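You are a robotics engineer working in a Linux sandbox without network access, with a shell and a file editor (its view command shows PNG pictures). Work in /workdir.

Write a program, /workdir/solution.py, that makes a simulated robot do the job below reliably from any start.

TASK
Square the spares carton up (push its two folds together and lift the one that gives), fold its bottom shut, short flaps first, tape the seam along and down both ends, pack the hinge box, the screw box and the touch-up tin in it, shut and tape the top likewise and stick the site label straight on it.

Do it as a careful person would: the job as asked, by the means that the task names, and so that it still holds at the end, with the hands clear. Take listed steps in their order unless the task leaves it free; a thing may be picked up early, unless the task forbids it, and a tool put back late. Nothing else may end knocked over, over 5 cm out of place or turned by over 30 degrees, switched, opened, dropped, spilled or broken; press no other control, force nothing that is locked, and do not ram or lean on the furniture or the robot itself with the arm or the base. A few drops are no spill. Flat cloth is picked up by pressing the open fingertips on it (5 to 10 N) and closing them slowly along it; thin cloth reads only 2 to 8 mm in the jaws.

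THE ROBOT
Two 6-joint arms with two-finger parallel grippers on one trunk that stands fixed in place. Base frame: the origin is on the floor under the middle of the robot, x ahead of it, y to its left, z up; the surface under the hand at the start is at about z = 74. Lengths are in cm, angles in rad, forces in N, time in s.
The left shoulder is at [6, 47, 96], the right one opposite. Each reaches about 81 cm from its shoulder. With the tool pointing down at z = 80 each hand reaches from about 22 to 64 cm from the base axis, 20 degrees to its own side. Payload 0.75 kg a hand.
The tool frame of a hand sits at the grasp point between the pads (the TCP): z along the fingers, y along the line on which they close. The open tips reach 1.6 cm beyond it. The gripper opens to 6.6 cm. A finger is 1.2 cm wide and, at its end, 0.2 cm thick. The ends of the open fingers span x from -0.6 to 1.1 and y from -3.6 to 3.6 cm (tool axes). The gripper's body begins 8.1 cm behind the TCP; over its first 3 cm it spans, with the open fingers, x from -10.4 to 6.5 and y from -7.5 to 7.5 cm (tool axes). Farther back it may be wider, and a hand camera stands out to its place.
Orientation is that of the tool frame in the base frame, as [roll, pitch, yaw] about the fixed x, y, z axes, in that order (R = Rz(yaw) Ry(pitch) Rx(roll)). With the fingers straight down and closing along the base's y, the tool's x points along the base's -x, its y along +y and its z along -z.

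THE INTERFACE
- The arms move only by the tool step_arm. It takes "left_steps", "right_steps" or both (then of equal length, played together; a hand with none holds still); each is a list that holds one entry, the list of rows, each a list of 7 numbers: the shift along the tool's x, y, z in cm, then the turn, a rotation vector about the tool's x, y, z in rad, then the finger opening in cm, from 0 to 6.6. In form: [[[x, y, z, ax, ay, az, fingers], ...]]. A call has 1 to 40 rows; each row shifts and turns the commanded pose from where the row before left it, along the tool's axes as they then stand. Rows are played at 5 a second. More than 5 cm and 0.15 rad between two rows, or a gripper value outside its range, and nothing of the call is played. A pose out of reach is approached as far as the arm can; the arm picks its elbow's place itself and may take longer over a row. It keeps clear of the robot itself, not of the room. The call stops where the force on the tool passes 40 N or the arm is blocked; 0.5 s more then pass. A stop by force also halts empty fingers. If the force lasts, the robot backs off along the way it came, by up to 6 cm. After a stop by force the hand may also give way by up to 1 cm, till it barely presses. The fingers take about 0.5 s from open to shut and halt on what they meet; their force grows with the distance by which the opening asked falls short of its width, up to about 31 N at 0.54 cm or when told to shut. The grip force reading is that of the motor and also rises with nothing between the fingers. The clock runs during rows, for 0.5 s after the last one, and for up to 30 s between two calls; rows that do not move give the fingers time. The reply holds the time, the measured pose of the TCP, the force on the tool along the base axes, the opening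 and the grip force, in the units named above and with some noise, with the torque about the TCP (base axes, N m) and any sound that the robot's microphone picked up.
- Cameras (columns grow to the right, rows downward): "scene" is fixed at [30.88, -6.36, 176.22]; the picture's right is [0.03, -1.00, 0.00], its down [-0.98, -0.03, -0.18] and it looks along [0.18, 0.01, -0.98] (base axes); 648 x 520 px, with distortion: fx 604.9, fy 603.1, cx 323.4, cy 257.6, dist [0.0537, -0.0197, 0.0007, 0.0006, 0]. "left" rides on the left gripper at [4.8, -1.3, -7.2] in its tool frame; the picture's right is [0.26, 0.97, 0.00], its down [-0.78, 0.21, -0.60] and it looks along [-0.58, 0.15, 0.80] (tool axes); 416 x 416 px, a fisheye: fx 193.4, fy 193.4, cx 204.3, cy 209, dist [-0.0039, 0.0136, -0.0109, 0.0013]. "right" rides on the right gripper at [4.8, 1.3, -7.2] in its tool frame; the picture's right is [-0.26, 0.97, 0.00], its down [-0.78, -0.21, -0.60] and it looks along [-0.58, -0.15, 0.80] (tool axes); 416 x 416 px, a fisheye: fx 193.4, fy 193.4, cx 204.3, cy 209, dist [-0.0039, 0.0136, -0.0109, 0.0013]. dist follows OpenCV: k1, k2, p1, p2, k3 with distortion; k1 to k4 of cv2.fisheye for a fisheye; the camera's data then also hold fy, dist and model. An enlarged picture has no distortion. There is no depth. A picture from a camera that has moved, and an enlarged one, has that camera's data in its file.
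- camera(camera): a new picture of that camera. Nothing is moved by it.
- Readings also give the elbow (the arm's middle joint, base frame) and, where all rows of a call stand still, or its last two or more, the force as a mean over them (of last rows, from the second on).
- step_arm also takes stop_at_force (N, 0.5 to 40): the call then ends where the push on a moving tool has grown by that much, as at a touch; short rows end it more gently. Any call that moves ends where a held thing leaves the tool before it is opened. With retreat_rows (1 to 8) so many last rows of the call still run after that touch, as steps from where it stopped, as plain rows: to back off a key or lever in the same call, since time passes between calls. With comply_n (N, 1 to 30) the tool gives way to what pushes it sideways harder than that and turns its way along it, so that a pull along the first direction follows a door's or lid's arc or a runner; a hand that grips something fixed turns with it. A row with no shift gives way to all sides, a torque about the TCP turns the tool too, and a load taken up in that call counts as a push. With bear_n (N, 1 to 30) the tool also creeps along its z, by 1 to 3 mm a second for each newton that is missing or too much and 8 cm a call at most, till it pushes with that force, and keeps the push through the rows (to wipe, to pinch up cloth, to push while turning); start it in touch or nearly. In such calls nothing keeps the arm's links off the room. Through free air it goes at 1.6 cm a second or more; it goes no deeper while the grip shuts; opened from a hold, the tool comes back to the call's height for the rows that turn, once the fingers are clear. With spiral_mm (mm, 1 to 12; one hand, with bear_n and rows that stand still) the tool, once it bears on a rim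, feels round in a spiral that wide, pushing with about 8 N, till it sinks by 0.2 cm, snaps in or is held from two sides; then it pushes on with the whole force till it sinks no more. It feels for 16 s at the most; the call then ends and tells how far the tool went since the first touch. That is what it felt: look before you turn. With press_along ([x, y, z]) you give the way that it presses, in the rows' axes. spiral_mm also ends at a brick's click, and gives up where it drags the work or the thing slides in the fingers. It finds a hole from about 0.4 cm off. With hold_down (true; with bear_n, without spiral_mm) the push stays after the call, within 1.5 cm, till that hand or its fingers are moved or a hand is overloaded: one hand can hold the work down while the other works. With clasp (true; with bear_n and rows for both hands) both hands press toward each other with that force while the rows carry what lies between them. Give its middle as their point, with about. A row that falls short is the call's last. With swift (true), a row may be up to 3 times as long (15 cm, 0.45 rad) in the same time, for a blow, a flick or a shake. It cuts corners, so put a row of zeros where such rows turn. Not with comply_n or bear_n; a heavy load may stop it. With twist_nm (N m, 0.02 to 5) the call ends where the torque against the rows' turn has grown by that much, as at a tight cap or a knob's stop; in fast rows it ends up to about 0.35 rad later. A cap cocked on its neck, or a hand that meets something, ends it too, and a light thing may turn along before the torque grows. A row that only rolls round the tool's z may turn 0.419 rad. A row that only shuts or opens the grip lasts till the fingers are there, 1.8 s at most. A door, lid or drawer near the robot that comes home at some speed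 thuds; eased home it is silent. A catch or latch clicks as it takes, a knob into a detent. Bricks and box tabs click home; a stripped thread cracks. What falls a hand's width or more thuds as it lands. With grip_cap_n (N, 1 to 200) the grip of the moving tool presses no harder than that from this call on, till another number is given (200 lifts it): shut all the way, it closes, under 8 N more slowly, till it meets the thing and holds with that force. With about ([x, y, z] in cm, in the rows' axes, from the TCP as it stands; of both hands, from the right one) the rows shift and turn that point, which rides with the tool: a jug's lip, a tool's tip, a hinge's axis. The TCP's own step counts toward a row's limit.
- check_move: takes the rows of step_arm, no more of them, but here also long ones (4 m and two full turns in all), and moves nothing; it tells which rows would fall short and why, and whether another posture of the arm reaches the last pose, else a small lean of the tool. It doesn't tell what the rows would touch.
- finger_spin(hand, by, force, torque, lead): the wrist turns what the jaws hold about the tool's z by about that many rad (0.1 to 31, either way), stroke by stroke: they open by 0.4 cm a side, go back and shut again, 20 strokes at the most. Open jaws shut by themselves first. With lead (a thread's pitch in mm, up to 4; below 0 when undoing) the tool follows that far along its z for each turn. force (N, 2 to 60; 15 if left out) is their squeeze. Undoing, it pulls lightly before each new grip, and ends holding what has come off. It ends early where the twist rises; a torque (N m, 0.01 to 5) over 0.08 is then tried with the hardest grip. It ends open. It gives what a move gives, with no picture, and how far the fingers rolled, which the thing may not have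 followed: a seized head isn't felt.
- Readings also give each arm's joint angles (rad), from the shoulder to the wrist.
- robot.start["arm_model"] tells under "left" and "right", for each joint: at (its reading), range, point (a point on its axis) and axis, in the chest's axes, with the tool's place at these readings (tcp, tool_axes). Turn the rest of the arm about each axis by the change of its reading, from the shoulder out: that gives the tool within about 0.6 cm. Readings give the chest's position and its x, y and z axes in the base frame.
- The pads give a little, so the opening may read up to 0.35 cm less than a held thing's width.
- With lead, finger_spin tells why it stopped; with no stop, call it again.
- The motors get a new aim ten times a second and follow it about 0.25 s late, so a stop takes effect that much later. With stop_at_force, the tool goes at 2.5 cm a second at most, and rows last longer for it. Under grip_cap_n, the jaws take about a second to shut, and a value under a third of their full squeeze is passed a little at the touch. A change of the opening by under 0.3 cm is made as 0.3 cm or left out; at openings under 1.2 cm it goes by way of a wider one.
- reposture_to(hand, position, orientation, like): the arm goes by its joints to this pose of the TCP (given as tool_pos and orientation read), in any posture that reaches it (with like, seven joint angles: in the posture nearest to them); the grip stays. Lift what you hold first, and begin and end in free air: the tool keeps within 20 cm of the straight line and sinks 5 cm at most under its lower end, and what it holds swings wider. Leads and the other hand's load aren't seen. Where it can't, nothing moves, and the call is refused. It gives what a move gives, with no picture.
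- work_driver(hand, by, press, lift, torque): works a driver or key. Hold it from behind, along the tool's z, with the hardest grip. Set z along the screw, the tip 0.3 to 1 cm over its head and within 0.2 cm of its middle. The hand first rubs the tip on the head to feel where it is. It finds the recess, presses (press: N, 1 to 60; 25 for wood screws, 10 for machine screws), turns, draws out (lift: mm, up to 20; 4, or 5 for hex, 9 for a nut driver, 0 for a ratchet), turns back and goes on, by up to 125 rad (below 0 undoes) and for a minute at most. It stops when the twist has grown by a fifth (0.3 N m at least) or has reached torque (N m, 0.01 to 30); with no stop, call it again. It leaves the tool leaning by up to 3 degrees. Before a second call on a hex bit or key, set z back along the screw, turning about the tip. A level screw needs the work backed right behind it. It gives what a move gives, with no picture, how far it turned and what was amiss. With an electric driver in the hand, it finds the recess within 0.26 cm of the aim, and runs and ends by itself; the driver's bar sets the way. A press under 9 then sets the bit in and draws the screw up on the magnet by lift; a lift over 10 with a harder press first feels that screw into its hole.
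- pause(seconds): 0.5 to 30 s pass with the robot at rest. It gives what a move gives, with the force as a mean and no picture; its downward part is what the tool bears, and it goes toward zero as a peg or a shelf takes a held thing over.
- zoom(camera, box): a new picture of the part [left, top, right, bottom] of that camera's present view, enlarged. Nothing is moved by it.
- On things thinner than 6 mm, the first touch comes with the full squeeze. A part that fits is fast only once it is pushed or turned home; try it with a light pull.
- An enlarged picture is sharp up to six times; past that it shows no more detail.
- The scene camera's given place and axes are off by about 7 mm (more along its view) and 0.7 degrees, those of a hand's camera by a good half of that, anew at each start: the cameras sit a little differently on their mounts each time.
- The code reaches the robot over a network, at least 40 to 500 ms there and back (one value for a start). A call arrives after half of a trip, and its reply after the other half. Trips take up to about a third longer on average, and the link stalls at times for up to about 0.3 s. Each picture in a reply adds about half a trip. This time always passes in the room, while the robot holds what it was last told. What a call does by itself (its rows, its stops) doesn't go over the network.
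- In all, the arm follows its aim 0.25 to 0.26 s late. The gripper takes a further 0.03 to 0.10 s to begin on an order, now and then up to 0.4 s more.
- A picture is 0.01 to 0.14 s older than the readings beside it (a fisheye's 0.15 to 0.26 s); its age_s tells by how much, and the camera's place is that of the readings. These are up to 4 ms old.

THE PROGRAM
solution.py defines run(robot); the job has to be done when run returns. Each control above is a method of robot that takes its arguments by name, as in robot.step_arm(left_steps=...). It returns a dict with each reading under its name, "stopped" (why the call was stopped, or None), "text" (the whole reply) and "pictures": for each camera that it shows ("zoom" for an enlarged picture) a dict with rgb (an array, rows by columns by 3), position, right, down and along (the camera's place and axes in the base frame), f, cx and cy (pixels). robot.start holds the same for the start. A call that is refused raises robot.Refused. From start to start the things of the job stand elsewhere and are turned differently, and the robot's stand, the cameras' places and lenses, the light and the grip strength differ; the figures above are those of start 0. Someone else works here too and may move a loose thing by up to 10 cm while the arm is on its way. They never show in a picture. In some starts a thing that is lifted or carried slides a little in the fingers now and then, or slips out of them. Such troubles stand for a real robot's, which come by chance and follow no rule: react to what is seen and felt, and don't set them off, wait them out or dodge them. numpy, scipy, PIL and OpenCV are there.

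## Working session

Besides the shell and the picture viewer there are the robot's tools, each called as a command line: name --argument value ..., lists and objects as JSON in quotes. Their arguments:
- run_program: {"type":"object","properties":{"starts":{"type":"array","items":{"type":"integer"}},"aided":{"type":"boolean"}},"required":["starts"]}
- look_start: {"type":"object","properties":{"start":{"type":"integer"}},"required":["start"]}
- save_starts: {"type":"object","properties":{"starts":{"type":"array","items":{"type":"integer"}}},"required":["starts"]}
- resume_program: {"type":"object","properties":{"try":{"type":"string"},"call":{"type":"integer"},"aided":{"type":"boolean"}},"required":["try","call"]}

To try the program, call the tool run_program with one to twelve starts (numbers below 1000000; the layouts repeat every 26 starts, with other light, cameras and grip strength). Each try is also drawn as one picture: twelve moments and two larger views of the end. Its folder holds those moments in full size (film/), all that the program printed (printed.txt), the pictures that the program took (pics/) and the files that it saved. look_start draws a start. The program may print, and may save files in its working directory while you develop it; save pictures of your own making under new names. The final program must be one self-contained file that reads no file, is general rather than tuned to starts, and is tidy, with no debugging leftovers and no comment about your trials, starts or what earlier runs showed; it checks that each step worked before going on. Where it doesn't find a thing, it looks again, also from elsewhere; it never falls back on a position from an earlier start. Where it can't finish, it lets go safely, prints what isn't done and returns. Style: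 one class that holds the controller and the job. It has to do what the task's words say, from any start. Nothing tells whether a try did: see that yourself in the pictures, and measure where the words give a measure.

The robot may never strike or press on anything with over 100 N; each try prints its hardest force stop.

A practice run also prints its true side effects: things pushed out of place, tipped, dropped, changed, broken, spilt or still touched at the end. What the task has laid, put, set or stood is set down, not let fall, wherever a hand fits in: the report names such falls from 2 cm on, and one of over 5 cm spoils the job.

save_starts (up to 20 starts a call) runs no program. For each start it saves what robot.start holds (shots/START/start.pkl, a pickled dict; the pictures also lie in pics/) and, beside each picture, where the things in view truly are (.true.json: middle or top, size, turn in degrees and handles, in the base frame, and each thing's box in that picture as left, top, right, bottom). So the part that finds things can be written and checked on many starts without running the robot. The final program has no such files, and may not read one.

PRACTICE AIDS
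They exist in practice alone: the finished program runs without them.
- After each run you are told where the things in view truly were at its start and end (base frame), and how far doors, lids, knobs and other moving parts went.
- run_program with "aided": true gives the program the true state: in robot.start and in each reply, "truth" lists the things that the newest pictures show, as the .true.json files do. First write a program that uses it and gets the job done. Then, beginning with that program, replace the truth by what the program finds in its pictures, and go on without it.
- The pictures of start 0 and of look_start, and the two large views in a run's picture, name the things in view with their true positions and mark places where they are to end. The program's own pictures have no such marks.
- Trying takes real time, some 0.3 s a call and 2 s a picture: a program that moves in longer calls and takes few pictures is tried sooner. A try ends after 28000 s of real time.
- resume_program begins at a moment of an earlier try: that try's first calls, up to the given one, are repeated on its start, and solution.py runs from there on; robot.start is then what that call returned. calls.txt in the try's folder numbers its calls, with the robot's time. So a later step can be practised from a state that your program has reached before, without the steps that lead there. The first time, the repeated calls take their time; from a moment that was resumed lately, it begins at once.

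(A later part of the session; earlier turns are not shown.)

```bash
cd /workdir/dev && cat lib.py && for f in e6 e7 e8 e15 e17 e18 e20 e21; do echo "#### $f"; cat $f.py; done
```

```text
def tilted(h, p, tilt, close):
    """tool pointing down, leaning `tilt` away from the shoulder; jaws close along heading `close`"""
    d=np.r_[(np.asarray(p)-shoulder(h))[:2],0]; d=unit(d)
    return frame_zy(-Z*math.cos(tilt)+d*math.sin(tilt), Rz(close)@X)
def frame_of(b):
    t=b.things['inside']; th=rad(t['yaw']+90)
    u,v=Rz(th)@X,Rz(th)@Y
    O=np.array(t['top'])+4.5*u; O[2]=74
    return O,u,v
ROLLER=np.array([14.3,-4.8,0.2])
def gun_at(p,a,d):
    """gun pose with the roller centre at p, handle at angle a from the travel direction d"""
    return tip_pose(p,frame_zx(-np.cross(d,Z),-(math.cos(a)*d+math.sin(a)*Z)),ROLLER)
def clasp_pose(h,C,u,v,rho,half,t=30,flip=False):
    m=SIDE[h]; s=math.cos(rho)*Z+math.sin(rho)*u; t=rad(t)
    z=-m*v*math.cos(t)-s*math.sin(t)
    R=frame_zx(z,-s if flip else s)
    return tip_pose(C+m*half*v,R,(-0.6 if flip else 0.6,0,1.6))
def flap_grip(h,C,p,w,g,s=6.0,end=-1):
    """hand pose pinching a short flap; C = carton frame (x=u,y=v,z=w, origin in the middle); g = flap angle inward"""
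    m=SIDE[h]; g=rad(g); p=rad(p)
    out=end*X*math.cos(g)-m*Y*math.sin(g); n=m*Y*math.cos(g)+end*X*math.sin(g)
    P=end*4.7*X+m*12*Y+s*out+0.2*n+w*Z
    return C@pose(P,frame_zx(-out*math.cos(p)-Z*math.sin(p),-Z))
def wall_frame(h,O,u,v,phi):
    f=rad(phi); up=-math.cos(f)*v+math.sin(f)*Z; n=np.cross(up,u)
    return pose(O+SIDE[h]*12*(v-n)+0.4*Z+8.5*up,np.column_stack([u,n,up]))
def stand(x,y,yaw,z=87.7): return pose([x,y,z],Rz(rad(yaw))@Ry(rad(90)))
def path(*ks): return {h:[k[h] for k in ks] for h in ks[0]}
def back(T,d): return T@pose([0,0,-d])
def flap_push(h,C,g,r=6.0,lean=20,w=0,end=-1,m=None,yawh=0,off=0.4):
    """fingertips on the outside of a short flap at angle g"""
    m=SIDE[h] if m is None else m; g=rad(g); l=rad(lean)
    out=end*X*math.cos(g)-m*Y*math.sin(g); n=m*Y*math.cos(g)+end*X*math.sin(g)
    P=end*4.7*X+m*12*Y+r*out+off*n+w*Z
    return C@tip_pose(P,frame_zx(-end*X*math.cos(l)-m*Y*math.sin(l),m*Y),(0,0,1.6))
def long_axes(m,g,end=-1):
    g=rad(g); out=end*X*math.cos(g)-m*Z*math.sin(g); n=m*Z*math.cos(g)+end*X*math.sin(g)
    return end*5.1*X+m*8.5*Z,out,n
def long_grip(C,m,lean,along,xs,g=0,s=6.5,end=-1):
    H,out,n=long_axes(m,g,end); l=rad(lean)
    return C@pose(H+s*out+0.2*n+along*Y,frame_zx(-out*math.cos(l)-Y*math.sin(l),xs*Y))
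def long_push(C,m,g,along,lean=40,r=6.5,end=-1,off=0.4):
    H,out,n=long_axes(m,g,end); l=rad(lean)
    return C@tip_pose(H+r*out+off*n+along*Y,frame_zx(-end*X*math.cos(l)-m*Z*math.sin(l),m*Z),(0.6*min(1,max(-1,(g-90+lean)/20)),0,1.6))
def rim(x,y,yaw,z=92.8):
    """frame on the carton's upper rim: x along the seam (to the near-left end), y across (to the right/front flap), z up"""
    return pose([x,y,z],Rz(rad(yaw+90)))
def straddle(K,e,c,z,roll,p=30,jaw=6.6):
    """lower fingertip at (e,-c,z); the other finger is on the +c (left) side, raised by roll"""
    p,r=rad(p),rad(roll); zt=-X*math.cos(p)-Z*math.sin(p); up=Z*math.cos(p)-X*math.sin(p); k=-Y*math.cos(r)+up*math.sin(r)
    R=frame_zx(zt,-up*math.cos(r)-Y*math.sin(r))
    return K@tip_pose(np.array([e,-c,z])+k*(jaw/2+0.15),R,(0.6,0,1.6))
def presser(K,e,c,z,lean=15):
    l=rad(lean); return K@tip_pose([e,-c,z],frame_zx(-Z*math.cos(l)-Y*math.sin(l),-Y),(-0.6,0,1.6))
def folder(K,m,g,e,lean=45,r=6.5,swing=0):
    """fingertips outside the long flap on side m (+1 left) at angle g"""
    g,l=rad(g),rad(lean); s=-m*Y
    P=e*X+8.5*s+r*(Z*math.cos(g)-s*math.sin(g))+0.4*(s*math.cos(g)+Z*math.sin(g))
    return K@tip_pose(P,Rz(m*rad(swing))@frame_zx(-Z*math.cos(l)-s*math.sin(l),s),(0.6*min(1,max(-1,(g-math.pi/2+l)/0.35)),0,1.6))
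def end_pinch(K,m,g,e=9.5,r=6.3,p=25,up=1):
    """pinch of the long flap on side m (+1 left) from the near end"""
    g,p=rad(g),rad(p); s=-m*Y; U=Z*math.cos(g)-s*math.sin(g)
    return K@pose(e*X+8.7*s+r*U,frame_zx(-X*math.cos(p)-U*math.sin(p),-up*U))
def wedge(K,c,z,lean=0,side=1):
    l=rad(lean); return K@tip_pose([0,-c,z],frame_zx(-Z*math.cos(l)-Y*math.sin(l),side*Y))
HG=pose([-5.1,1.4,3.3],Ry(rad(39))@DOWN.T)
def taper(K,e,z,a,c=0):
    return gun_at(app(K,[e,-c,z]),rad(a),K[:3,0])@inv(HG)
def take_gun(b):
    G=pose([50.9,-53.3,76.9],Rz(rad(5)))
    T=pose(app(G,[-5.2,-0.9,-0.3]),G[:3,:3]@DOWN)
    b.travel('right',shifted(T,10*Z),5.5)
    b.move(right=T,speed=8)
    b.grip('right',0,grip_cap_n=200)
    b.move(right=shifted(T,15*Z),speed=8)
    b.solids.pop('gun')
    P=np.array([[3.7,1.3,0,6.2],[14.3,-4.8,0,3],[10.5,-2,0,3.5],[-12,-0.9,0,2]])
    b.load['right']=np.column_stack([app(HG,P[:,:3]),P[:,3]])
def holder(K,g,e=4,jaw=0,r=6.3,roll=0,p=45):
    """left fingertip on the outside of the left long flap, hand from the near end"""
    g=rad(g); c=8.7-r*math.sin(g)+0.3*math.cos(g); z=r*math.cos(g)+0.3*math.sin(g)
    return straddle(K,e,c-(jaw+0.3)*math.cos(rad(roll)),z-(jaw+0.3)*math.sin(rad(roll))*math.cos(rad(p)),roll,p,jaw)
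def true_rim(b):
    t=b.things['inside']; return rim(t['top'][0],t['top'][1],t['yaw']+90,92.7)
def gunlog(b,K,tag):
    P=app(inv(K)@b.tool('right')@HG,ROLLER); F=K[:3,:3].T@b.force('right')
    b.log(f'[{b.calls}] {tag} roller e,c,z {P[0]:.1f} {-P[1]:.1f} {P[2]:.1f}  F {F.round(0)}')
def HGrev(th,gx=-3.4):
    R=Ry(rad(-th))@np.column_stack([X,-Y,-Z])
    return pose(-R@np.array([gx,-0.9,-0.6]),R)
def rows_of(Ts):
    out=[]
    for A,B in zip(Ts,Ts[1:]):
        D=inv(A)@B; out.append([*map(float,D[:3,3]),*map(float,rotvec(D[:3,:3])),3.0])
    return out
H0=HGrev(0)
def taper0(K,e,z,a,c=0): return gun_at(app(K,[e,-c,z]),rad(a),K[:3,0])@inv(H0)
def hold_gun(b):
    b.solids.pop('gun',None)
    P=np.array([[3.7,1.3,0,6.2],[14.3,-4.8,0,3],[10.5,-2,0,3.5],[-12,-0.9,0,2]])
    b.load['right']=np.column_stack([app(H0,P[:,:3]),P[:,3]]); b.point['right']=app(H0,ROLLER); b.weight['right']=(3.5,app(H0,[2,0,0]))
def gunlog0(b,K,tag,truth=False):
    G=inv(K)@b.tool('right')@H0; P=app(G,ROLLER); F=K[:3,:3].T@b.force('right')
    s=f"[{b.calls}] {tag} roller e,c,z {P[0]:.1f} {-P[1]:.1f} {P[2]:.1f}  F {F.round(0)} w{b.now['right_gripper_width']}"
    if truth:
        g=b.things['red tape gun']; A=app(inv(K)@G@inv(G),g['centre']); A=app(inv(G)@inv(K),g['centre']); B=app(inv(G)@inv(K),g['handles'][0])
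        s+=f" in gun frame: centre {A.round(1)} handle {B.round(1)} age {b.calls-g['call']}"
    b.log(s)
def clasper(h,B,rho,t,gap=0.0,xs=1):
    """B: box frame at the pivot (x along seam, y to the right, z up at the start); rho: roll about y; t: tilt of the hand toward box +z"""
    s=-SIDE[h]*Y; t=rad(t)
    R=frame_zx(-s*math.cos(t)-Z*math.sin(t),xs*Z)
    return B@pose([0,0,0],Ry(rad(rho)))@tip_pose(s*(8.9+gap+0.6*abs(math.sin(t))),R)
def drop_gun(b):
    b.load['right']=np.zeros((0,4)); b.point['right']=np.array([0,0,1.6]); b.weight['right']=(0.0,np.zeros(3))
#### e6
def tilted(h, p, tilt, close):
    """tool pointing down, leaning `tilt` away from the shoulder; jaws close along heading `close`"""
    d=np.r_[(np.asarray(p)-shoulder(h))[:2],0]; d=unit(d)
    return frame_zy(-Z*math.cos(tilt)+d*math.sin(tilt), Rz(close)@X)
def frame_of(b):
    t=b.things['inside']; th=rad(t['yaw']+90)
    u,v=Rz(th)@X,Rz(th)@Y
    O=np.array(t['top'])+4.5*u; O[2]=74
    return O,u,v
def run(robot):
    b=Exp(robot).setup(); b.dq=DQ26; b.begin()
    for n,yaw,to in (('touch-up tin',90,(35,39)),('screw box',-115+180,(43,39)),('hinge box',179,(54,36))):
        c=np.array(b.things[n]['centre']); c[2]=76.4
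        R=frame_zy(-Z,Rz(rad(yaw))@X)
        if n=='hinge box': R=frame_zy(-Z,Rz(rad(-1))@X)
        b.goto('left',[pose(c+8*Z,R),pose(c,R)],jaws={'left':6.6}); b.st('at '+n,'l')
        b.grip('left',0,grip_cap_n=15); b.st('grip','l')
        d=np.r_[to,76.5]
        b.goto('left',[pose(c+8*Z,R),pose(d+8*Z,R),pose(d,R)]); b.st('put','l')
        b.grip('left',6.6); b.goto('left',pose(d+12*Z,R))
    b.pic(); b.angles(('hinge box','screw box','touch-up tin'))
    b.save('s0')
    b.move(right=tip_pose([50,-20,79],DOWN),jaws={'right':6.6}); b.st('above','r')
    b.goto('right',tip_pose([50,-20,75.3],DOWN),speed=4); b.st('press','r')
    b.goto('right',[b.q['right']],wait=6,bear_n=8); b.st('bear','r')
    b.goto('right',tip_pose([39,-16.5,75.3],DOWN),speed=6,bear_n=8); b.st('drag','r')
    b.goto('right',tip_pose([39,-16.5,84],DOWN)); b.st('up','r'); b.pic(); b.angles()
    b.save('s1')
#### e7
def run(robot):
    b=Exp(robot).setup('/workdir/runs/010_start26/s1.pkl')
    b.sent['right']=shifted(b.sent['right'],-1.9*Z)
    aL,aR=rad(20),rad(28)
    O,u,v=frame_of(b)
    P=lambda a,c,w:O+a*u+c*v+w*Z
    def RL(a): return frame_zx(-Z*math.cos(a)-v*math.sin(a), -v)
    def RR(a): return frame_zx(-Z*math.cos(a)+v*math.sin(a), v)
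    def left(vv,w,a,uu=0): return tip_pose(P(uu,vv,w),RL(a),(-0.6,0,1.6))
    def right(vv,w,a): return tip_pose(P(0,vv,w),RR(a),(-0.6,0,1.6))
    b.move(left=b.posture('left',left(14,8,aL)),right=b.posture('right',right(-31.5,8,aR)),jaws={'right':4,'left':4})
    b.move(left=left(13.6,2,aL),right=right(-31.5,2,aR))
    b.move(left=left(13.6,-0.6,aL),right=right(-31.5,-0.5,aR),speed=3); b.st('down')
    b.move(left=left(12.6,-0.6,aL,-0.8),right=right(-31.5,1,aR),speed=3); b.st('down')
    for w in (0.3,0.5,0.7,0.9):
        b.log('--- w',w)
        b.move(right=right(-31,w,aR),speed=3)
        b.move(right=right(-25.5,w,aR),speed=3); b.st('push'); b.pic('right'); b.angles()
        b.move(right=right(-25.5,w+1.5,aR),speed=3); b.st('lift'); b.pic('left'); b.angles()
        if b.things['left wall']['now']>5: break
        b.move(right=[right(-25.5,w,aR),right(-31,w,aR),right(-31,2,aR)],speed=5)
    b.save('s2')
#### e8
def run(robot):
    b=Exp(robot).setup('/workdir/runs/014_start26/s2.pkl')
    O,u,v=frame_of(b)
    P=lambda a,c,w:O+a*u+c*v+w*Z
    def RL(a): return frame_zx(-Z*math.cos(a)-v*math.sin(a), -v)
    def RR(a): return frame_zx(-Z*math.cos(a)+v*math.sin(a), v)
    def left(vv,w,a,uu=0): return tip_pose(P(uu,vv,w),RL(a),(-0.6,0,1.6))
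    def right(vv,w,a): return tip_pose(P(0,vv,w),RR(a),(0.6,0,1.6))
    def arc(ph,sq,dn,a):
        f=rad(ph); return right(-12-17*math.cos(f)+sq,0.4+17*math.sin(f)-dn,rad(a))
    b.move(right=arc(12,0.8,0,28),speed=4); b.st('12'); b.pic('right'); b.angles()
    b.move(right=arc(25,0.3,0.3,28),left=left(13.0,-0.2,rad(40)),speed=4); b.st('25'); b.pic('right'); b.angles()
    for ph in (45,60,75,90):
        b.move(right=arc(ph,0.0,0.8,28),speed=5); b.st(f'{ph}'); b.pic('left' if ph%30 else 'right'); b.angles()
    b.save('s3')
    b.goto('right',shifted(b.aim('right'),-6*v),speed=2); b.st('released'); b.pic(); b.angles()
    b.call('pause',seconds=10); b.pic(); b.angles()
#### e15
def run(robot):
    b=Exp(robot).setup('/workdir/runs/015_start26/s3.pkl')
    def look(tag,cam='right'): b.st(tag,'r'); b.pic(cam); b.angles()
    b.move(right=shifted(b.aim('right'),-0.3*Y),left=shifted(b.aim('left'),2*Y+1*Z),speed=3)
    b.move(left=shifted(b.aim('left'),18*Y-4*X+20*Z)); b.pic()
    O,u,v=frame_of(b)
    def RR(a): return frame_zx(-Z*math.cos(a)+v*math.sin(a), v)
    def arc(ph,a=28,r=16.7,out=0):
        f=rad(ph); n=-math.sin(f)*v-math.cos(f)*Z
        return tip_pose(O+(-12-r*math.cos(f))*v+(0.4+r*math.sin(f))*Z+out*n,RR(rad(a)),(0.6,0,1.6))
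    b.move(right=[arc(a) for a in np.linspace(90,120,5)],speed=6); look('over 120')
    b.move(right=[arc(a,out=0.2) for a in np.linspace(120,140,4)],speed=6); look('over 140')
    b.save('s4')
    b.move(right=[arc(a,r=15,out=0.6) for a in np.linspace(135,120,3)],speed=6); look('back 120')
    for a in (105,90,75,60):
        b.move(right=arc(a,r=15,out=0.6,a=45),speed=6); look(f'back {a}')
    b.pic(); b.angles(); b.save('s5')
#### e17
def run(robot):
    b=Exp(robot).setup('/workdir/runs/023_start26/s5.pkl')
    O,u,v=frame_of(b); O=np.array([45.9,-8.8,74])
    def look(tag,cam='scene'): b.st(tag); b.pic(cam); b.angles()
    W={h:wall_frame(h,O,u,v,76) for h in HANDS}
    G={h:pose(flap_grip(h,W[h],38,-2.5,0)[:3,3],flap_grip(h,wall_frame(h,O,u,v,90),38,-2.5,0)[:3,:3]) for h in HANDS}
    b.move(right=shifted(b.aim('right'),-3*v+8*Z))
    back=lambda T,d:T@pose([0,0,-d])
    b.move(right=shifted(b.aim('right'),-14*X))
    b.move(**{h:b.posture(h,shifted(back(G[h],6),SIDE[h]*6*v+12*Z)) for h in HANDS},jaws={h:3.5 for h in HANDS})
    b.move(**{h:back(G[h],6) for h in HANDS}); look('before','left'); b.pic('right')
    b.move(**G,speed=6)
    b.move(jaws={h:0 for h in HANDS},wait=3); look('pinched')
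    b.save('s6')
    def at(x,y,z,th,g,yaw=0): return {h:flap_grip(h,pose([x,y,z],Rz(rad(yaw))@Ry(rad(th))),38,-2.5,g) for h in HANDS}
    def path(*ks): return {h:[k[h] for k in ks] for h in HANDS}
    b.move(**at(45,-7,86,0,-10,-5),speed=5); look('lifted')
    b.move(**path(*[at(42,-2,76+13.7*math.sin(rad(t))+8.9*math.cos(rad(t)),t,-20) for t in (15,30,45)]),speed=10); look('45')
    b.move(**path(*[at(42,-2,76+13.7*math.sin(rad(t))+8.9*math.cos(rad(t)),t,-20) for t in (60,75,90)]),speed=10); look('90')
    b.move(**at(42,-2,87.8,90,-20),speed=4); look('down')
    b.save('s7')
    b.move(jaws={h:3.0 for h in HANDS},wait=3); look('open')
    b.save('s8')
#### e18
def run(robot):
    b=Exp(robot).setup('/workdir/runs/027_start26/s6.pkl')
    def look(tag,cam='scene'): b.st(tag); b.pic(cam); b.angles()
    def at(x,y,z,th,g,yaw=0,sk=0):
        out={}
        for h in HANDS:
            C=pose([x,y,z],Rz(rad(yaw))@Ry(rad(th))); W=pose([0,SIDE[h]*12,0])
            out[h]=flap_grip(h,C@W@pose([0,0,0],Rx(rad(-sk)))@inv(W),38,-2.5,g)
        return out
    def path(*ks): return {h:[k[h] for k in ks] for h in HANDS}
    b.move(**at(45,-7,86,0,-10,-5),speed=5)
    b.move(**path(*[at(max(37,44-t/7),-2,76+13.7*math.sin(rad(t))+8.9*math.cos(rad(t)),t,-20) for t in (15,30,45,60,75,90)],at(40,-2,89,90,-20)),speed=10); look('90')
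    b.move(**at(40,-2,87.8,90,-20),speed=4); look('down')
    b.save('s7')
    b.move(**at(40,-2,87.8,90,-5),speed=4)
    b.move(jaws={h:4.0 for h in HANDS},wait=3); look('open')
    b.save('s8')
#### e20
def run(robot):
    b=Exp(robot).setup('/workdir/runs/028_start26/s8.pkl')
    def look(tag,cam='scene'): b.st(tag); b.pic(cam); b.angles()
    C=stand(40.2,-2.3,-1)
    b.move(**{h:flap_grip(h,C,25,-2.5,-20,11.5) for h in HANDS})
    P=lambda g,lean,r=6.5:{h:flap_push(h,C,g,r,lean) for h in HANDS}
    b.move(**{h:b.posture(h,P(-30,35,10)[h]) for h in HANDS},jaws={h:3 for h in HANDS})
    b.move(**P(-20,35)); look('ready')
    b.save('s9')
    b.move(**path(*[P(g,35-g/9) for g in range(0,91,15)]),speed=10); look('90')
    b.move(**path(*[P(g,25) for g in (75,60,45,30)]),speed=8); look('off')
    b.move(**path(*[P(g,25) for g in range(45,121,15)]),speed=10); look('120')
    b.move(**path(*[P(g,25) for g in (105,90,75,60)]),speed=8); look('off')
    b.move(**path(*[P(g,20) for g in range(75,141,15)]),speed=10); look('135')
    b.move(**path(*[P(g,20) for g in (120,105,90,75,60)]),speed=8); look('off')
    b.save('s10')
#### e21
def run(robot):
    b=Exp(robot).setup('/workdir/runs/030_start26/s10.pkl')
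    def look(tag,cam='scene'): b.st(tag); b.pic(cam); b.angles()
    C=stand(40,-2.3,1)
    b.move(**{h:shifted(b.aim(h),SIDE[h]*6*Y+7*Z) for h in HANDS})
    G=lambda C,s=6.5:{'left':long_grip(C,1,35,4,1,s=s),'right':long_grip(C,-1,-10,-4,-1,s=s)}
    b.move(**{h:b.posture(h,back(G(C)[h],6)) for h in HANDS},jaws={h:4 for h in HANDS})
    b.move(**G(C),speed=8)
    b.move(jaws={h:0 for h in HANDS},wait=3); look('pinched')
    b.move(**path(G(stand(40,-2.3,1,89)),*[G(stand(40+2*t,-2.3-9*t,70*t,89)) for t in (0.25,0.5,0.75,1)]),speed=10)
    C=stand(42,-11.3,70,87.9)
    b.move(**G(C),speed=4); b.move(jaws={h:3 for h in HANDS},wait=3)
    b.move(**{h:back(b.aim(h),5) for h in HANDS}); look('free')
    b.save('s11')
    C=stand(42,-11.6,70.5)
    P=lambda g,r=6.5:{'left':long_push(C,1,g,4,r=r),'right':long_push(C,-1,g,-4,r=r)}
    b.move(**{h:b.posture(h,P(-25,11)[h]) for h in HANDS})
    b.move(**P(-15))
    b.save('s12')
    for g in (15,35,60,88):
        b.move(**path(P(g-10),P(g)),speed=6); look(f'{g}')
    b.save('s13')
```

```bash
cd /workdir/dev && for f in e27 e30 e31 e34 e35 e36 e37 e38 e39 e40 e42 e43 e44; do echo "#### $f"; cat $f.py; done; cat t2lib.py
```

```text
#### e27
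def run(robot):
    b=Exp(robot).setup('/workdir/runs/031_start26/s11.pkl')
    def look(tag,cam='scene'): b.st(tag); b.log('      grip',b.now['right_grasp_force']); b.zoom_at([42,-10,95],45); b.angles()
    K=rim(41.3,-11.4,70,92.7)
    b.room26(); b.solids['carton']=solid(K@pose([0,0,-5]),[25.6,18.6,27.6])
    b.travel('left',back(end_pinch(K,1,0),6),4)
    b.travel('right',wedge(K,-1.5,10),3.5)
    b.move(left=end_pinch(K,1,0),speed=8); b.grip('left',0,3)
    b.move(right=wedge(K,-1.5,0.3),speed=8)
    b.move(jaws={'right':6.6},wait=4,grip_cap_n=10); look('spread')
    b.save('s12')
    b.move(right=wedge(K,-1.5,-1.5),speed=3); look('half')
    b.move(right=wedge(K,-1.5,-3.0),speed=3); look('down')
    b.move(left=[end_pinch(K,1,g) for g in (10,20,30,40)],push={'left':-5*Z},speed=5); look('40')
    b.save('s13')
    b.move(jaws={'right':3},wait=2); b.move(right=wedge(K,-1.5,11),speed=10); look('out')
    b.move(left=[end_pinch(K,1,g) for g in (50,60,70)],push={'left':-5*Z},speed=5); look('70')
    b.save('s14')
#### e30
def run(robot):
    b=Exp(robot).setup('/workdir/runs/038_start26/s13.pkl')
    def look(tag,cam='scene'): b.st(tag); b.zoom_at([44,-11,95],50); b.angles(('red tape gun',))
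    K=rim(41.3,-11.6,70,92.7)
    b.move(jaws={'right':3},push={'left':-2.5*Z},wait=2); b.move(right=wedge(K,-1.5,11),speed=10)
    b.travel('right',folder(K,-1,-25,1),0)
    b.move(left=[end_pinch(K,1,g) for g in (55,65,75)],push={'left':-2.5*Z},speed=6)
    b.move(left=[end_pinch(K,1,g) for g in (55,40)],push={'left':0*Z},speed=6)
    b.grip('left',3)
    b.move(left=back(end_pinch(K,1,40),6)); look('let go')
    K=true_rim(b); c=-K[:3,1]
    b.move(left=[back(holder(K,15,3),9),holder(K,15,3)],jaws={'left':0})
    b.move(left=[holder(K,g,3) for g in (30,45,60,75,90)],right=[folder(K,-1,g,1) for g in (-10,-3,3,5,5)],speed=6)
    b.move(push={'left':-22*Z})
    b.move(right=[folder(K,-1,g,1) for g in (20,35,50,65,80,90)],left=b.q['left'],speed=6,
           push={'right':[f*c-v*Z for f,v in ((6,2),(6,4),(5,6),(3,8),(1,9),(0,18))],'left':[-22*Z-f*c for f in (3,3,3,2,0,0)]}); look('front')
    b.move(left=[holder(K,g,3) for g in (75,60,35)],push={'left':0*Z},speed=8)
    b.move(left=holder(K,35,4,4.6),jaws={'left':4.6},wait=1)
    b.move(left=[holder(K,g,4,4.6) for g in (50,65,80,90)],push={'left':[-f*c-v*Z for f,v in ((1,1),(2,4),(1,8),(0,12))]},speed=6)
    b.move(right=back(b.aim('right'),8),push={'right':0*Z,'left':-26*Z}); look('held')
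    b.save('s14')
    K=true_rim(b)
    b.solids['carton']=solid(K@pose([0,0,-9.2]),[24.8,17.8,19])
    take_gun(b)
    b.travel('right',taper(K,-16.5,-5,90)); look('gun')
    b.save('s15')
    b.move(right=taper(K,-13.6,-5,90),push={'right':5*K[:3,0]+3.5*Z},speed=4); look('touch')
    b.move(right=taper(K,-13.6,0,90),speed=4); look('up')
    b.move(right=[taper(K,-12.4-1.2*math.cos(t),0.3+1.2*math.sin(t),90) for t in (0.5,1,1.57)]+[taper(K,-5,1.5,85)],
           push={'right':[5*(K[:3,0]*math.cos(t)-Z*math.sin(t))+3.5*Z for t in (0.5,1,1.57)]},speed=4); look('top')
    b.save('s16')
#### e31
def run(robot):
    b=Exp(robot).setup('/workdir/runs/042_start26/s13b.pkl')
    def look(tag,cam='scene'): b.st(tag); b.zoom_at([44,-11,95],50); b.angles(('red tape gun',))
    K=true_rim(b); c=-K[:3,1]
    b.solids['carton']=solid(K@pose([0,0,-5]),[25.6,18.6,27.6])
    L=lambda g: folder(K,1,g,0,swing=35); R=lambda g: folder(K,-1,g,-1)
    b.travel('left',L(-5),0)
    b.move(left=[L(g) for g in (15,30,45,60,75,90)],right=[R(g) for g in (-20,-10,-3,3,5,5)],speed=6)
    b.move(push={'left':-22*Z})
    b.move(right=[R(g) for g in (20,35,50,65,80,90)],left=b.q['left'],speed=6,
           push={'right':[f*c-v*Z for f,v in ((6,2),(6,4),(5,6),(3,8),(1,9),(0,18))],'left':[-22*Z-f*c for f in (3,3,3,2,0,0)]}); look('front')
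    b.move(left=[L(g) for g in (75,60,35,15)],push={'left':0*Z},speed=8)
    b.move(left=[shifted(L(15),4*Z),shifted(holder(K,30,5,4.6),6*Z),holder(K,30,5,4.6)],jaws={'left':4.6}); look('over')
    b.move(left=[holder(K,g,5,4.6) for g in (50,65,80,90)],push={'left':[-f*c-v*Z for f,v in ((1,1),(2,4),(1,8),(0,12))]},speed=6)
    b.move(right=back(b.aim('right'),8),push={'right':0*Z,'left':-26*Z}); look('held')
    b.save('s14')
    K=true_rim(b)
    b.solids['carton']=solid(K@pose([0,0,-9.2]),[24.8,17.8,19])
    take_gun(b)
    b.travel('right',taper(K,-16,-5,84)); look('gun')
    b.save('s15')
    b.move(right=taper(K,-13.6,-5,84),push={'right':5*K[:3,0]+3.5*Z},speed=4); look('touch')
    b.move(right=taper(K,-13.6,0,84),speed=4); look('up')
    b.move(right=[taper(K,-12.4-1.2*math.cos(t),0.3+1.2*math.sin(t),84) for t in (0.5,1,1.57)]+[taper(K,-5,1.5,84)],
           push={'right':[5*(K[:3,0]*math.cos(t)-Z*math.sin(t))+3.5*Z for t in (0.5,1,1.57)]},speed=4); look('top')
    b.save('s16')
#### e34
def run(robot):
    b=Exp(robot).setup('/workdir/runs/043_start26/s14.pkl')
    K=true_rim(b)
    b.solids['carton']=solid(K@pose([0,0,-9.2]),[24.8,17.8,19])
    G=pose([50.9,-53.3,76.9],Rz(rad(5)))
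    T=G@inv(HGrev(0))
    b.travel('right',shifted(T,10*Z),5.5)
    b.move(right=T,speed=8); b.st('at gun','r')
    b.grip('right',0,grip_cap_n=200); b.st('gripped','r'); b.zoom_at([50,-53,78],40); b.angles(('red tape gun',))
    b.save('g0')
    b.move(right=shifted(T,18*Z),speed=8); b.st('lifted','r'); b.zoom_at([50,-53,88],50); b.log(b.things['red tape gun']); b.pic('right')
    R0=(gun_at(np.zeros(3),rad(34),rim(0,0,70)[:3,0])@inv(HGrev(35)))[:3,:3]
    for z in (106,98):
        for y in (-20,-14,-8,-2):
            W=lambda x: pose(np.array([x,y,z])+20*R0[:,2],R0)
            Ts=[b.sent['right'],pose([40,-30,110],b.sent['right'][:3,:3]),W(25)]+[W(x) for x in range(16,-13,-2)]
            r=b.robot.check_move(right_steps=[rows_of(Ts)])
            b.log('probe',z,y,r['text'].replace('\n',' | ')[:330])
#### e35
def run(robot):
    b=Exp(robot).setup('/workdir/runs/045_start26/g0.pkl')
    K=true_rim(b); E=K[:3,0]
    def look(tag): b.zoom_at([50,-17,97],40); gunlog0(b,K,tag,True)
    def go(ps,speed=4): b.move(right=[taper0(K,e,z,a) for e,z,a,F in ps],push={'right':[F for e,z,a,F in ps]},speed=speed); gunlog0(b,K,f'a{ps[-1][2]} f{np.linalg.norm(ps[-1][3]):.0f}')
    hold_gun(b)
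    b.move(right=shifted(b.aim('right'),15*Z),speed=8); b.zoom_at([50,-53,88],50); gunlog0(b,K,'lifted',True)
    b.travel('right',b.posture('right',taper0(K,-16,-7,90),flip=True)); look('behind'); b.pic('right')
    b.save('g1')
    for z,F in ((-7,3),(-5,5),(-3,7)):
        go([(-13.6,z,90,F*E)]); go([(-13.6,z+2,90,F*E)]); look('wall')
    go([(-16,-1,90,0*E)]); look('off')
    go([(-16,4,84,0*E),(-11.5,3,84,0*E)],8)
    for e,F in ((-11.5,2),(-9,4),(-6.5,6)):
        go([(e,1.5,84,-F*Z)]); go([(e+2.5,1.5,84,-F*Z)]); look('top')
    b.pic('right')
    b.save('g2')
#### e36
def run(robot):
    b=Exp(robot).setup('/workdir/runs/047_start26/g2.pkl')
    K=true_rim(b); E=K[:3,0]; C=-K[:3,1]
    def look(tag): b.zoom_at([38,-12,95],50); gunlog0(b,K,tag,True); b.angles(); b.tight(tag)
    def go(ps,speed=4): b.move(right=[taper0(K,e,z,a) for e,z,a,F in ps],push={'right':[F for e,z,a,F in ps]},speed=speed); gunlog0(b,K,f'a{ps[-1][2]} f{np.linalg.norm(ps[-1][3]):.0f}')
    b.move(left=shifted(b.aim('left'),3*Z),push={'left':0*Z},speed=6); look('L off')
    P=folder(K,1,90,3,r=2,swing=10)
    b.move(left=[shifted(b.aim('left'),3*Z+5*C),shifted(P,6*Z),P],jaws={'left':0})
    b.move(push={'left':-24*Z}); look('L again')
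    go([(4,1.5,65,-4*Z),(12.4,1.5,42,-4*Z)]); look('end')
    b.save('g3')
    A=b.sent['right']
    for y,z in ((0,0),(5,0),(10,0),(0,-8)):
        Ts=[A,shifted(A,np.array([5,y,z-4]))]+[shifted(A,np.array([-x,y,z-4])) for x in range(-3,17,2)]
        b.log('probe',y,z,'wrist',(A[:3,3]-20*A[:3,2]+[5,y,z-4]).round(0),b.robot.check_move(right_steps=[rows_of(Ts)])['text'].replace('\n',' | ')[:250])
    F=5
    go([(12.4+1.2*math.sin(t),0.8+1.2*math.cos(t),35,F*(-E*math.sin(t)-Z*math.cos(t))) for t in (0.5,1,1.57)]+[(13.6,-1,33,-F*E)])
    for z in (-3,-5,-7): go([(13.6,z,32,-F*E)])
    look('down')
    b.save('g4')
    for a in (38,44,50,56,62): go([(13.6,-7,a,-F*E)])
    look('tipped')
    go([(16,-7,55,0*E)]); go([(16,-3,50,0*E)]); go([(16,4,50,0*E)]); look('off')
#### e37
def run(robot):
    b=Exp(robot).setup('/workdir/runs/048_start26/g3.pkl')
    K=true_rim(b); E=K[:3,0]; C=-K[:3,1]
    def look(tag): b.zoom_at([30,-8,93],34); gunlog0(b,K,tag,True); b.tight(tag)
    def go(ps,speed=4): b.move(right=[taper0(K,e,z,a) for e,z,a,F in ps],push={'right':[F for e,z,a,F in ps]},speed=speed); gunlog0(b,K,f'a{ps[-1][2]} f{np.linalg.norm(ps[-1][3]):.0f}')
    F=5
    go([(14.5,1.5,35,-1*Z),(15,0,30,0*Z)]); go([(13.6,0,28,-F*E)])
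    for z in (-1.5,-3,-4.5,-6,-7.5): go([(13.6,z,28,-F*E)])
    look('down')
    b.save('g4')
    for a in (35,41,47,53,59): go([(13.6,-7.5,a,-F*E)])
    look('tipped')
    go([(15.5,-7.5,55,0*E)]); go([(17,-7.5,50,0*E)]); go([(19,-7.5,50,0*E)]); go([(21,-7.5,50,0*E)]);  go([(19,0,50,0*E),(10,6,70,0*E)],8); look('off')
    b.save('g5')
#### e38
def run(robot):
    b=Exp(robot).setup('/workdir/runs/049_start26/g5.pkl')
    K=true_rim(b); E=K[:3,0]; C=-K[:3,1]
    def look(tag): b.st(tag); b.pic(); b.angles(('red tape gun',))
    b.move(push={'left':0*Z}); b.move(left=back(b.aim('left'),7))
    G=pose([50.9,-53.3,76.9],Rz(rad(5))); T=G@inv(H0)
    b.travel('right',shifted(T,10*Z)); b.move(right=shifted(T,0.3*Z),speed=6); drop_gun(b); b.move(right=T); b.grip('right',5.5); b.move(right=shifted(T,10*Z)); look('gun back'); K=true_rim(b)
    b.solids['gun']=solid(G,[31,13,6])
    b.save('f0')
    B=K@pose([0,0,-6.5]); SG=1
    for h in HANDS: b.travel(h,clasper(h,B,0,35,3),5.5)
    b.move(**{h:clasper(h,B,0,35) for h in HANDS},speed=5); b.move(push={h:-7*SIDE[h]*C for h in HANDS}); look('clasped')
    def at(x,y,yaw,z,rho,t): return {h:clasper(h,rim(x,y,yaw,z),SG*rho,t) for h in HANDS}
    def go(ks,yaw,**k): b.move(**path(*ks),push={h:7*SIDE[h]*rim(0,0,yaw)[:3,1] for h in HANDS},**k)
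    go([at(42,-12,64,89,0,35),at(40,-9,80,93,0,35)],80,speed=6); look('lifted')
    go([at(40,-9,80,93,r,35*math.cos(rad(r))) for r in range(15,91,15)],80,speed=10); look('90')
    go([at(40,-9,80,93,r,40*math.cos(rad(r))) for r in range(105,181,15)],80,speed=10); look('180')
    go([at(42,-11,70,84,180,-40),at(42,-11,70,80.5,180,-40)],70,speed=6); look('down')
    b.move(**{h:clasper(h,rim(42,-11,70,80.5),SG*180,-40,3) for h in HANDS},push={h:0*Z for h in HANDS},speed=6); look('free')
    b.save('f1')
#### e39
def run(robot):
    b=Exp(robot).setup('/workdir/runs/051_start26/f0.pkl')
    K=true_rim(b); E=K[:3,0]; C=-K[:3,1]
    def look(tag): b.st(tag); b.pic(); t=b.things['spares carton']; b.log('      ',t['centre'],t['yaw'],t['tilt'],b.now['time'])
    B=K@pose([0,0,-6])
    for h in HANDS: b.travel(h,clasper(h,B,0,35,3),5.5)
    b.move(**{h:clasper(h,B,0,35,0) for h in HANDS},speed=5)
    B=rim(42,-10,85,86.7); C=-B[:3,1]
    b.move(**{h:clasper(h,B,0,35,0) for h in HANDS},push={h:-3*SIDE[h]*C for h in HANDS},speed=5); look('moved'); b.pic('right')
    b.move(push={h:0*Z for h in HANDS}); b.move(**{h:clasper(h,B,0,35,2) for h in HANDS}); b.save('f2')
    for F,t,xs,jaw in ((10,35,1,0),(10,35,-1,5.5),(10,0,-1,5.5),(10,15,-1,0)):
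        at=lambda z,gap=0:{h:shifted(clasper(h,B,0,t,gap,xs),z*Z) for h in HANDS}
        b.move(**{h:b.posture(h,T) for h,T in at(0.5,2).items()},jaws={h:jaw for h in HANDS})
        b.move(**at(0.5),speed=5); b.move(push={h:-F*SIDE[h]*C for h in HANDS}); b.st(f'clasped {F} {t} {xs} {jaw}')
        b.move(**at(3),speed=10); look('lifted'); b.pic('right')
        b.move(**at(0.5),speed=10); b.move(push={h:0*Z for h in HANDS}); b.move(**at(0.5,2))
#### e40
def run(robot):
    b=Exp(robot).setup('/workdir/runs/053_start26/f2.pkl')
    def look(tag): b.st(tag); b.pic(); t=b.things['spares carton']; b.log('      ',t['centre'],t['yaw'],t['tilt'],b.things['inside']['top'])
    B=rim(43.7,-10.4,84,85.7); C=-B[:3,1]; F=9
    b.move(**{h:clasper(h,B,0,8,2) for h in HANDS})
    b.move(**{h:clasper(h,B,0,8) for h in HANDS},speed=5); b.move(push={h:-F*SIDE[h]*C for h in HANDS}); look('clasped')
    def at(x,y,yaw,z,rho,t,gap=0): return {h:clasper(h,rim(x,y,yaw,z),rho,t,gap) for h in HANDS}
    def go(ks,yaw,**k): b.move(**path(*ks),push={h:F*SIDE[h]*rim(0,0,yaw)[:3,1] for h in HANDS},**k)
    go([at(43.7,-10.4,84,89,0,8),at(40,-10,90,94,0,8)],90,speed=8); look('lifted')
    go([at(40,-10,90,94,r,8*math.cos(rad(r))) for r in range(15,91,15)],90,speed=10); look('90')
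    go([at(40,-10,90,94,r,8*math.cos(rad(r))) for r in range(105,181,15)],90,speed=10); look('180')
    go([at(40,-10,90,84,180,-8),at(40,-10,90,81.2,180,-8)],90,speed=6); look('down')
    b.move(push={h:0*Z for h in HANDS}); b.move(**at(40,-10,90,82,180,-12,3),speed=6); look('free')
    b.save('f3')
#### e42
def run(robot):
    b=Exp(robot).setup('/workdir/runs/053_start26/f2.pkl')
    def grab(x,z=81.5,p=20): return pose([x,13,z],frame_zy(X*math.cos(rad(p))-Z*math.sin(rad(p)),Z))
    b.solids['carton']=solid(rim(44.7,-10.5,84,83.4),[24.8,17.8,19])
    b.travel('left',back(grab(54.8,82.0),7),3)
    b.move(left=grab(54.8,82.0),speed=5); b.st('at','l'); b.pic('left')
    b.grip('left',0,3); b.st('shut','l'); b.pic('left'); b.save('l0')
    if b.now['left_gripper_width']>0.4: return
    for d,z in ((2,0.3),(5,0.5),(9,1),(13,2),(13,14)):
        b.move(left=grab(54.8-d,82.0+z),speed=5); b.st(f'pull {d}','l'); b.zoom_at([54,13,82],26); b.log(b.things['site label'],b.things['label feeder'])
        if d==13: b.pic('left')
    b.save('l1')
#### e43
def run(robot):
    b=Exp(robot).setup('/workdir/runs/056_start26/l1.pkl')
    K=rim(44.7,-10.5,84,92.9)
    def lay(e,z,p=20,c=4.2): return K@pose([e,-c,z],frame_zy(-X*math.cos(rad(p))-Z*math.sin(rad(p)),Z))
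    def see(tag):
        b.st(tag,'l'); b.zoom_at([45,-8,93],26); t=b.things['site label']; P=app(inv(K),t['centre'])
        b.log('   label e,c,z',(P*[1,-1,1]).round(1),t['yaw'],t['tilt'],t['foot_top_z'],'carton',b.things['inside']['top'],b.things['inside']['yaw'])
    b.move(left=[shifted(b.aim('left'),8*Z),lay(3.9,10)])
    b.move(left=lay(3.9,7),speed=5); see('over')
    for e,z in ((3.9,5.5),(4.9,3.5),(5.5,1.2)):
        b.move(left=lay(e,z),speed=3); see(f'lay {z}')
    b.pic('left'); b.save('l2')
    b.move(left=lay(5.5,1.9),jaws={'left':1.6},wait=2); see('open'); b.pic('left')
    b.move(left=lay(8.5,2.0),speed=3); see('back 3'); b.pic('left')
    b.move(left=lay(13,4),speed=5); see('back 8'); b.pic('left'); b.save('l3')
#### e44
def run(robot):
    b=Exp(robot).setup('/workdir/runs/057_start26/l2.pkl')
    K=rim(44.7,-10.5,84,92.9)
    def lay(e,z,p=20,c=4.2): return K@pose([e,-c,z],frame_zy(-X*math.cos(rad(p))-Z*math.sin(rad(p)),Z))
    def dab(e,z,c=4.3,l=25): return K@tip_pose([e,-c,z],frame_zx(-Z*math.cos(rad(l))-Y*math.sin(rad(l)),Y))
    def see(tag):
        b.st(tag,'lr'); b.zoom_at([45,-8,93],26); t=b.things['site label']; P=app(inv(K),t['centre'])
        b.log('   label e,c,z',(P*[1,-1,1]).round(1),t['yaw'],t['tilt'],t['foot_top_z'],'carton',b.things['inside']['top'],b.things['inside']['yaw'])
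    b.travel('right',dab(-4,6),0)
    for e in (-4,-1.5,1):
        b.move(right=dab(e,1.5),speed=8,push={'right':0*Z})
        b.move(right=[dab(e,0.2)]*2,speed=3,push={'right':[0*Z,-8*Z]},wait=1); see(f'dab {e}')
        if e<1: b.move(right=dab(e,1.5),speed=5,push={'right':0*Z})
    b.save('l4')
    b.move(left=lay(5.5,1.8),jaws={'left':1.4},wait=2); see('open')
    for e in (6.5,7.5,9):
        b.move(left=lay(e,1.8),speed=2); see(f'back {e}')
    b.move(left=lay(14,4),speed=5); see('back 8'); b.pic('left')
    b.move(right=dab(1,1.5),speed=5,push={'right':0*Z}); b.move(right=dab(4.2,2.5)); b.move(right=[dab(4.2,0.2)]*2,speed=3,push={'right':[0*Z,-8*Z]},wait=1); see('dab near')
    b.move(right=dab(4.2,1.5),speed=5,push={'right':0*Z}); b.move(right=dab(4,12,c=-8)); see('off');b.pic('left'); b.save('l5')
import runpy,numpy as np,pickle,itertools
G=runpy.run_path('/workdir/solution.py'); globals().update(G)
def HGold(th,gx=-3.2):
    # gun pose in the tool frame, tool x toward the roller
    G0=np.column_stack([X,-Y,-Z])
    R=Ry(rad(-th))@G0
    return pose(-R@np.array([gx,-0.9,0.2]),R)

def margins(h,Ts):
    q=None; out=[99,99,99,99]
    for T in Ts:
        q,sp=(ik(h,T)[0][0],ik(h,T)[1]) if q is None else nearest_joints(h,T,q)
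        _,el,w=fk(h,q,True)
        B=np.vstack([np.column_stack([app(T,hand_balls(h,3)[:,:3]),hand_balls(h,3)[:,3]])]+[np.r_[w+t*(el-w),3.6] for t in np.linspace(0,1,8)])
        g=99
        for n in ('plate','mast','table'):
            Ti,half=FIXED[n]; d=np.abs(app(Ti,B[:,:3]))-half
            g=min(g,(np.linalg.norm(np.maximum(d,0),axis=1)+np.minimum(d.max(axis=1),0)-B[:,3]).min())
        out=np.minimum(out,[sp,min((q-LIMITS[:,0]).min(),(LIMITS[:,1]-q).min()),abs(q[4]),g])
    return out
def tape(K,H):
    P=[(-15,-5.5,86),(-13.6,-5.5,86),(-13.6,-2,82),(-13.4,1,72),(-8,1.5,68),(-4,1.5,64),(0,1.5,60),(4,1.5,55),(8,1.5,50),(12.4,1.5,45),(13.6,0,40),(13.6,-5.5,34),(15,-5.5,34)]
    return [gun_at(app(K,[e,0,z]),rad(a),K[:3,0])@inv(H) for e,z,a in P]
def close(K):
    L1=[end_pinch(K,1,g) for g in (0,20,40,60,75)]
    L2=[folder(K,1,g,0,swing=35) for g in (-5,30,60,90)]+[holder(K,g,5,4.6) for g in (30,60,90)]
    R1=[wedge(K,-1.5,z) for z in (8,0,-3)]
    R2=[folder(K,-1,g,-1) for g in (-20,30,60,90)]
    return [margins('left',L1),margins('left',L2),margins('right',R1),margins('right',R2)]
```

```bash
cd /workdir && cat dev/base.py | head -80; cat dev/layouts.py; python3 dev/layouts.py 2>&1 | head -40
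```

```text
import cv2
HANDS = ('left', 'right')
rad = math.radians
LAG_UP = np.array([3, 8, 7, 5, 5, 6]) / 1000
LAG_DOWN = np.array([3, 6, 10, 5, 5, 6]) / 1000
STIFF = np.array([72.0, 320.0, 260.0, 75.0, 100.0, 12.0])


class Failed(Exception):
    pass


def blend(A, B, t):
    R = A[:3, :3] @ Rot.from_rotvec(rotvec(A[:3, :3].T @ B[:3, :3]) * t).as_matrix()
    return pose(A[:3, 3] + t * (B[:3, 3] - A[:3, 3]), R)


def apart(A, B):
    return float(np.linalg.norm(B[:3, 3] - A[:3, 3])), float(np.linalg.norm(rotvec(A[:3, :3].T @ B[:3, :3])))


def shifted(T, d):
    return pose(T[:3, 3] + d, T[:3, :3])


def tip_pose(tip, R, off=(0, 0, 1.6)):
    return pose(np.asarray(tip, float) - R @ np.array(off, float), R)


def nearest_joints(hand, T, near):
    options, spare = ik(hand, T)
    for q in options:
        q[[3, 5]] += 2 * math.pi * np.round((near - q)[[3, 5]] / (2 * math.pi))
    return min(options, key=lambda q: np.abs(q - near).sum()), spare


def give(hand, q, force, point):
    """How far the joints yield when this point of the hand exerts this force (both in tool axes)."""
    if not force.any():
        return np.zeros(6)
    T = fk(hand, q)
    tip = app(T, point)
    lever = np.array([app(fk(hand, q + d), point) - tip for d in np.eye(6) * 1e-4]) * 100
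    return lever @ (T[:3, :3] @ force) / STIFF


class Base:
    def __init__(self, robot):
        self.robot = robot
        self.now = robot.start
        self.dq = {h: np.zeros(6) for h in HANDS}
        self.jaw = {h: 6.6 for h in HANDS}
        self.lag = {h: np.zeros(6) for h in HANDS}
        self.push = {h: np.zeros(3) for h in HANDS}
        self.load = {h: np.zeros((0, 4)) for h in HANDS}
        self.point = {h: np.array([0, 0, 1.6]) for h in HANDS}
        self.weight = {h: (0.0, np.zeros(3)) for h in HANDS}
        self.sent, self.q, self.solids = {}, {}, {}

    def begin(self):
        for h in HANDS:
            self.sent[h] = pose(self.read(h)[:3, 3], frame_zy(-Z, Y))
            self.q[h] = self.joints(h)

    def call(self, name, **k):
        r = getattr(self.robot, name)(**k)
        if 'left_tool_pos' in r:
            self.now = r
        return r

    def read(self, h):
        return pose(self.now[h + '_tool_pos'], Rot.from_euler('xyz', self.now[h + '_orientation']).as_matrix())

    def motors(self, h):
        rough = np.delete(self.now[h + '_joint angles'], 2)
        return nearest_joints(h, self.read(h), rough)[0] if abs(rough[4]) > 0.1 and rough[2] > 0.3 else rough

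    def joints(self, h):
        return self.motors(h) + self.dq[h]

import json,glob,math,numpy as np,cv2
def things(s):
    out={}
    for f in glob.glob(f'/workdir/shots/{s}/pics/*.true.json'):
        for t in json.load(open(f))['things']: out[t['name'].replace('spares carton ','')]=t
    return out
if __name__=='__main__':
  for s in range(26):
    T=things(s); r=f'{s:2d} '
    for n in T:
        pass
    i=T.get('inside'); 
    if i:
        th=math.radians(i['yaw']+90); r+=f"C({i['top'][0]+4.5*math.cos(th):.0f},{i['top'][1]+4.5*math.sin(th):.0f},{i['yaw']+90:.0f}) "
    for n,t in sorted(T.items()):
        if 'centre' in t and 'moves' not in t and n not in('site label','spares carton'):
            r+=f"{n.split()[0][:4]}({t['centre'][0]:.0f},{t['centre'][1]:.0f},{t['yaw']:.0f}) "
    print(r)
 0 C(50,-12,0) hing(46,22,-91) labe(63,13,-90) scre(46,9,-115) touc(34,9,-113) 
 1 C(45,-2,0) hing(38,16,174) labe(58,23,-90) scre(29,33,3) touc(29,24,175) 
 2 C(36,-10,8) hing(44,36,156) labe(56,21,-96) scre(33,20,-94) touc(56,10,86) 
 3 C(42,-7,-12) hing(42,26,-65) labe(59,17,-104) scre(39,42,171) touc(30,20,22) 
 4 C(44,-11,15) hing(45,18,-83) labe(61,15,-97) scre(32,14,-46) touc(33,23,87) 
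 5 C(37,-19,2) hing(44,7,-87) labe(55,13,-87) scre(34,4,-132) touc(36,21,161) 
 6 C(39,-19,27) hing(47,8,71) labe(63,10,-90) red(42,-60,6) scre(38,5,178) touc(33,17,60) 
 7 C(48,-14,-9) hing(43,16,116) labe(58,13,-90) scre(30,7,-31) touc(32,24,-74) 
 8 C(45,-9,19) hing(47,30,-106) labe(56,15,-91) scre(32,16,173) touc(30,31,-164) 
 9 C(44,-4,-16) cart(75,-10,-90) hing(37,25,-12) labe(53,23,-90) scre(42,34,91) touc(32,34,-15) 
10 C(45,-12,0) hing(45,9,98) labe(58,13,-90) scre(38,25,-87) touc(29,16,-62) 
11 C(44,-16,-12) cart(70,-26,-92) hing(43,10,118) scre(32,5,148) touc(32,16,82) 
12 C(55,-20,-1) hing(45,0,-90) scre(47,12,-82) touc(57,18,-37) 
13 C(46,-10,14) hing(56,34,-68) labe(64,14,-84) scre(47,15,-63) touc(45,31,-94) 
14 C(43,-7,-1) hing(44,24,-46) labe(58,13,-90) scre(45,12,-92) touc(30,23,79) 
15 C(47,-8,5) hing(44,15,9) labe(64,16,-109) red(46,-48,31) scre(47,27,173) touc(30,13,10) 
16 C(33,-15,37) hing(42,28,26) labe(58,11,-58) red(40,-57,16) scre(29,4,88) touc(33,12,-63) 
17 C(44,-12,-4) hing(43,11,74) labe(62,12,-99) scre(32,8,-57) touc(46,26,-175) 
18 C(41,-12,36) hing(45,17,-96) labe(61,20,-95) scre(34,12,-124) touc(33,21,-146) 
19 C(37,-19,-16) cart(77,-31,-83) hing(39,15,-115) labe(54,8,-82) red(43,-57,0) scre(39,1,-79) touc(29,2,103) 
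20 C(50,-6,0) hing(48,18,-87) labe(63,18,-90) scre(34,12,170) touc(48,30,-25) 
21 C(45,-16,0) hing(43,3,21) labe(58,8,-90) red(46,-58,5) scre(30,-0,-119) touc(30,17,47) 
22 C(41,-4,4) hing(43,20,78) labe(56,27,-103) scre(31,22,-116) touc(36,38,120) 
23 C(52,-27,-36) cart(84,-25,-94) hing(43,7,93) labe(58,1,-95) scre(36,-8,-65) touc(32,5,14) 
24 C(46,-7,11) hing(52,27,124) labe(67,19,-90) scre(42,13,-167) touc(38,27,-78) 
25 C(52,-18,6) hing(47,5,-82) labe(60,16,-85) scre(38,17,88) touc(39,9,6) 
```

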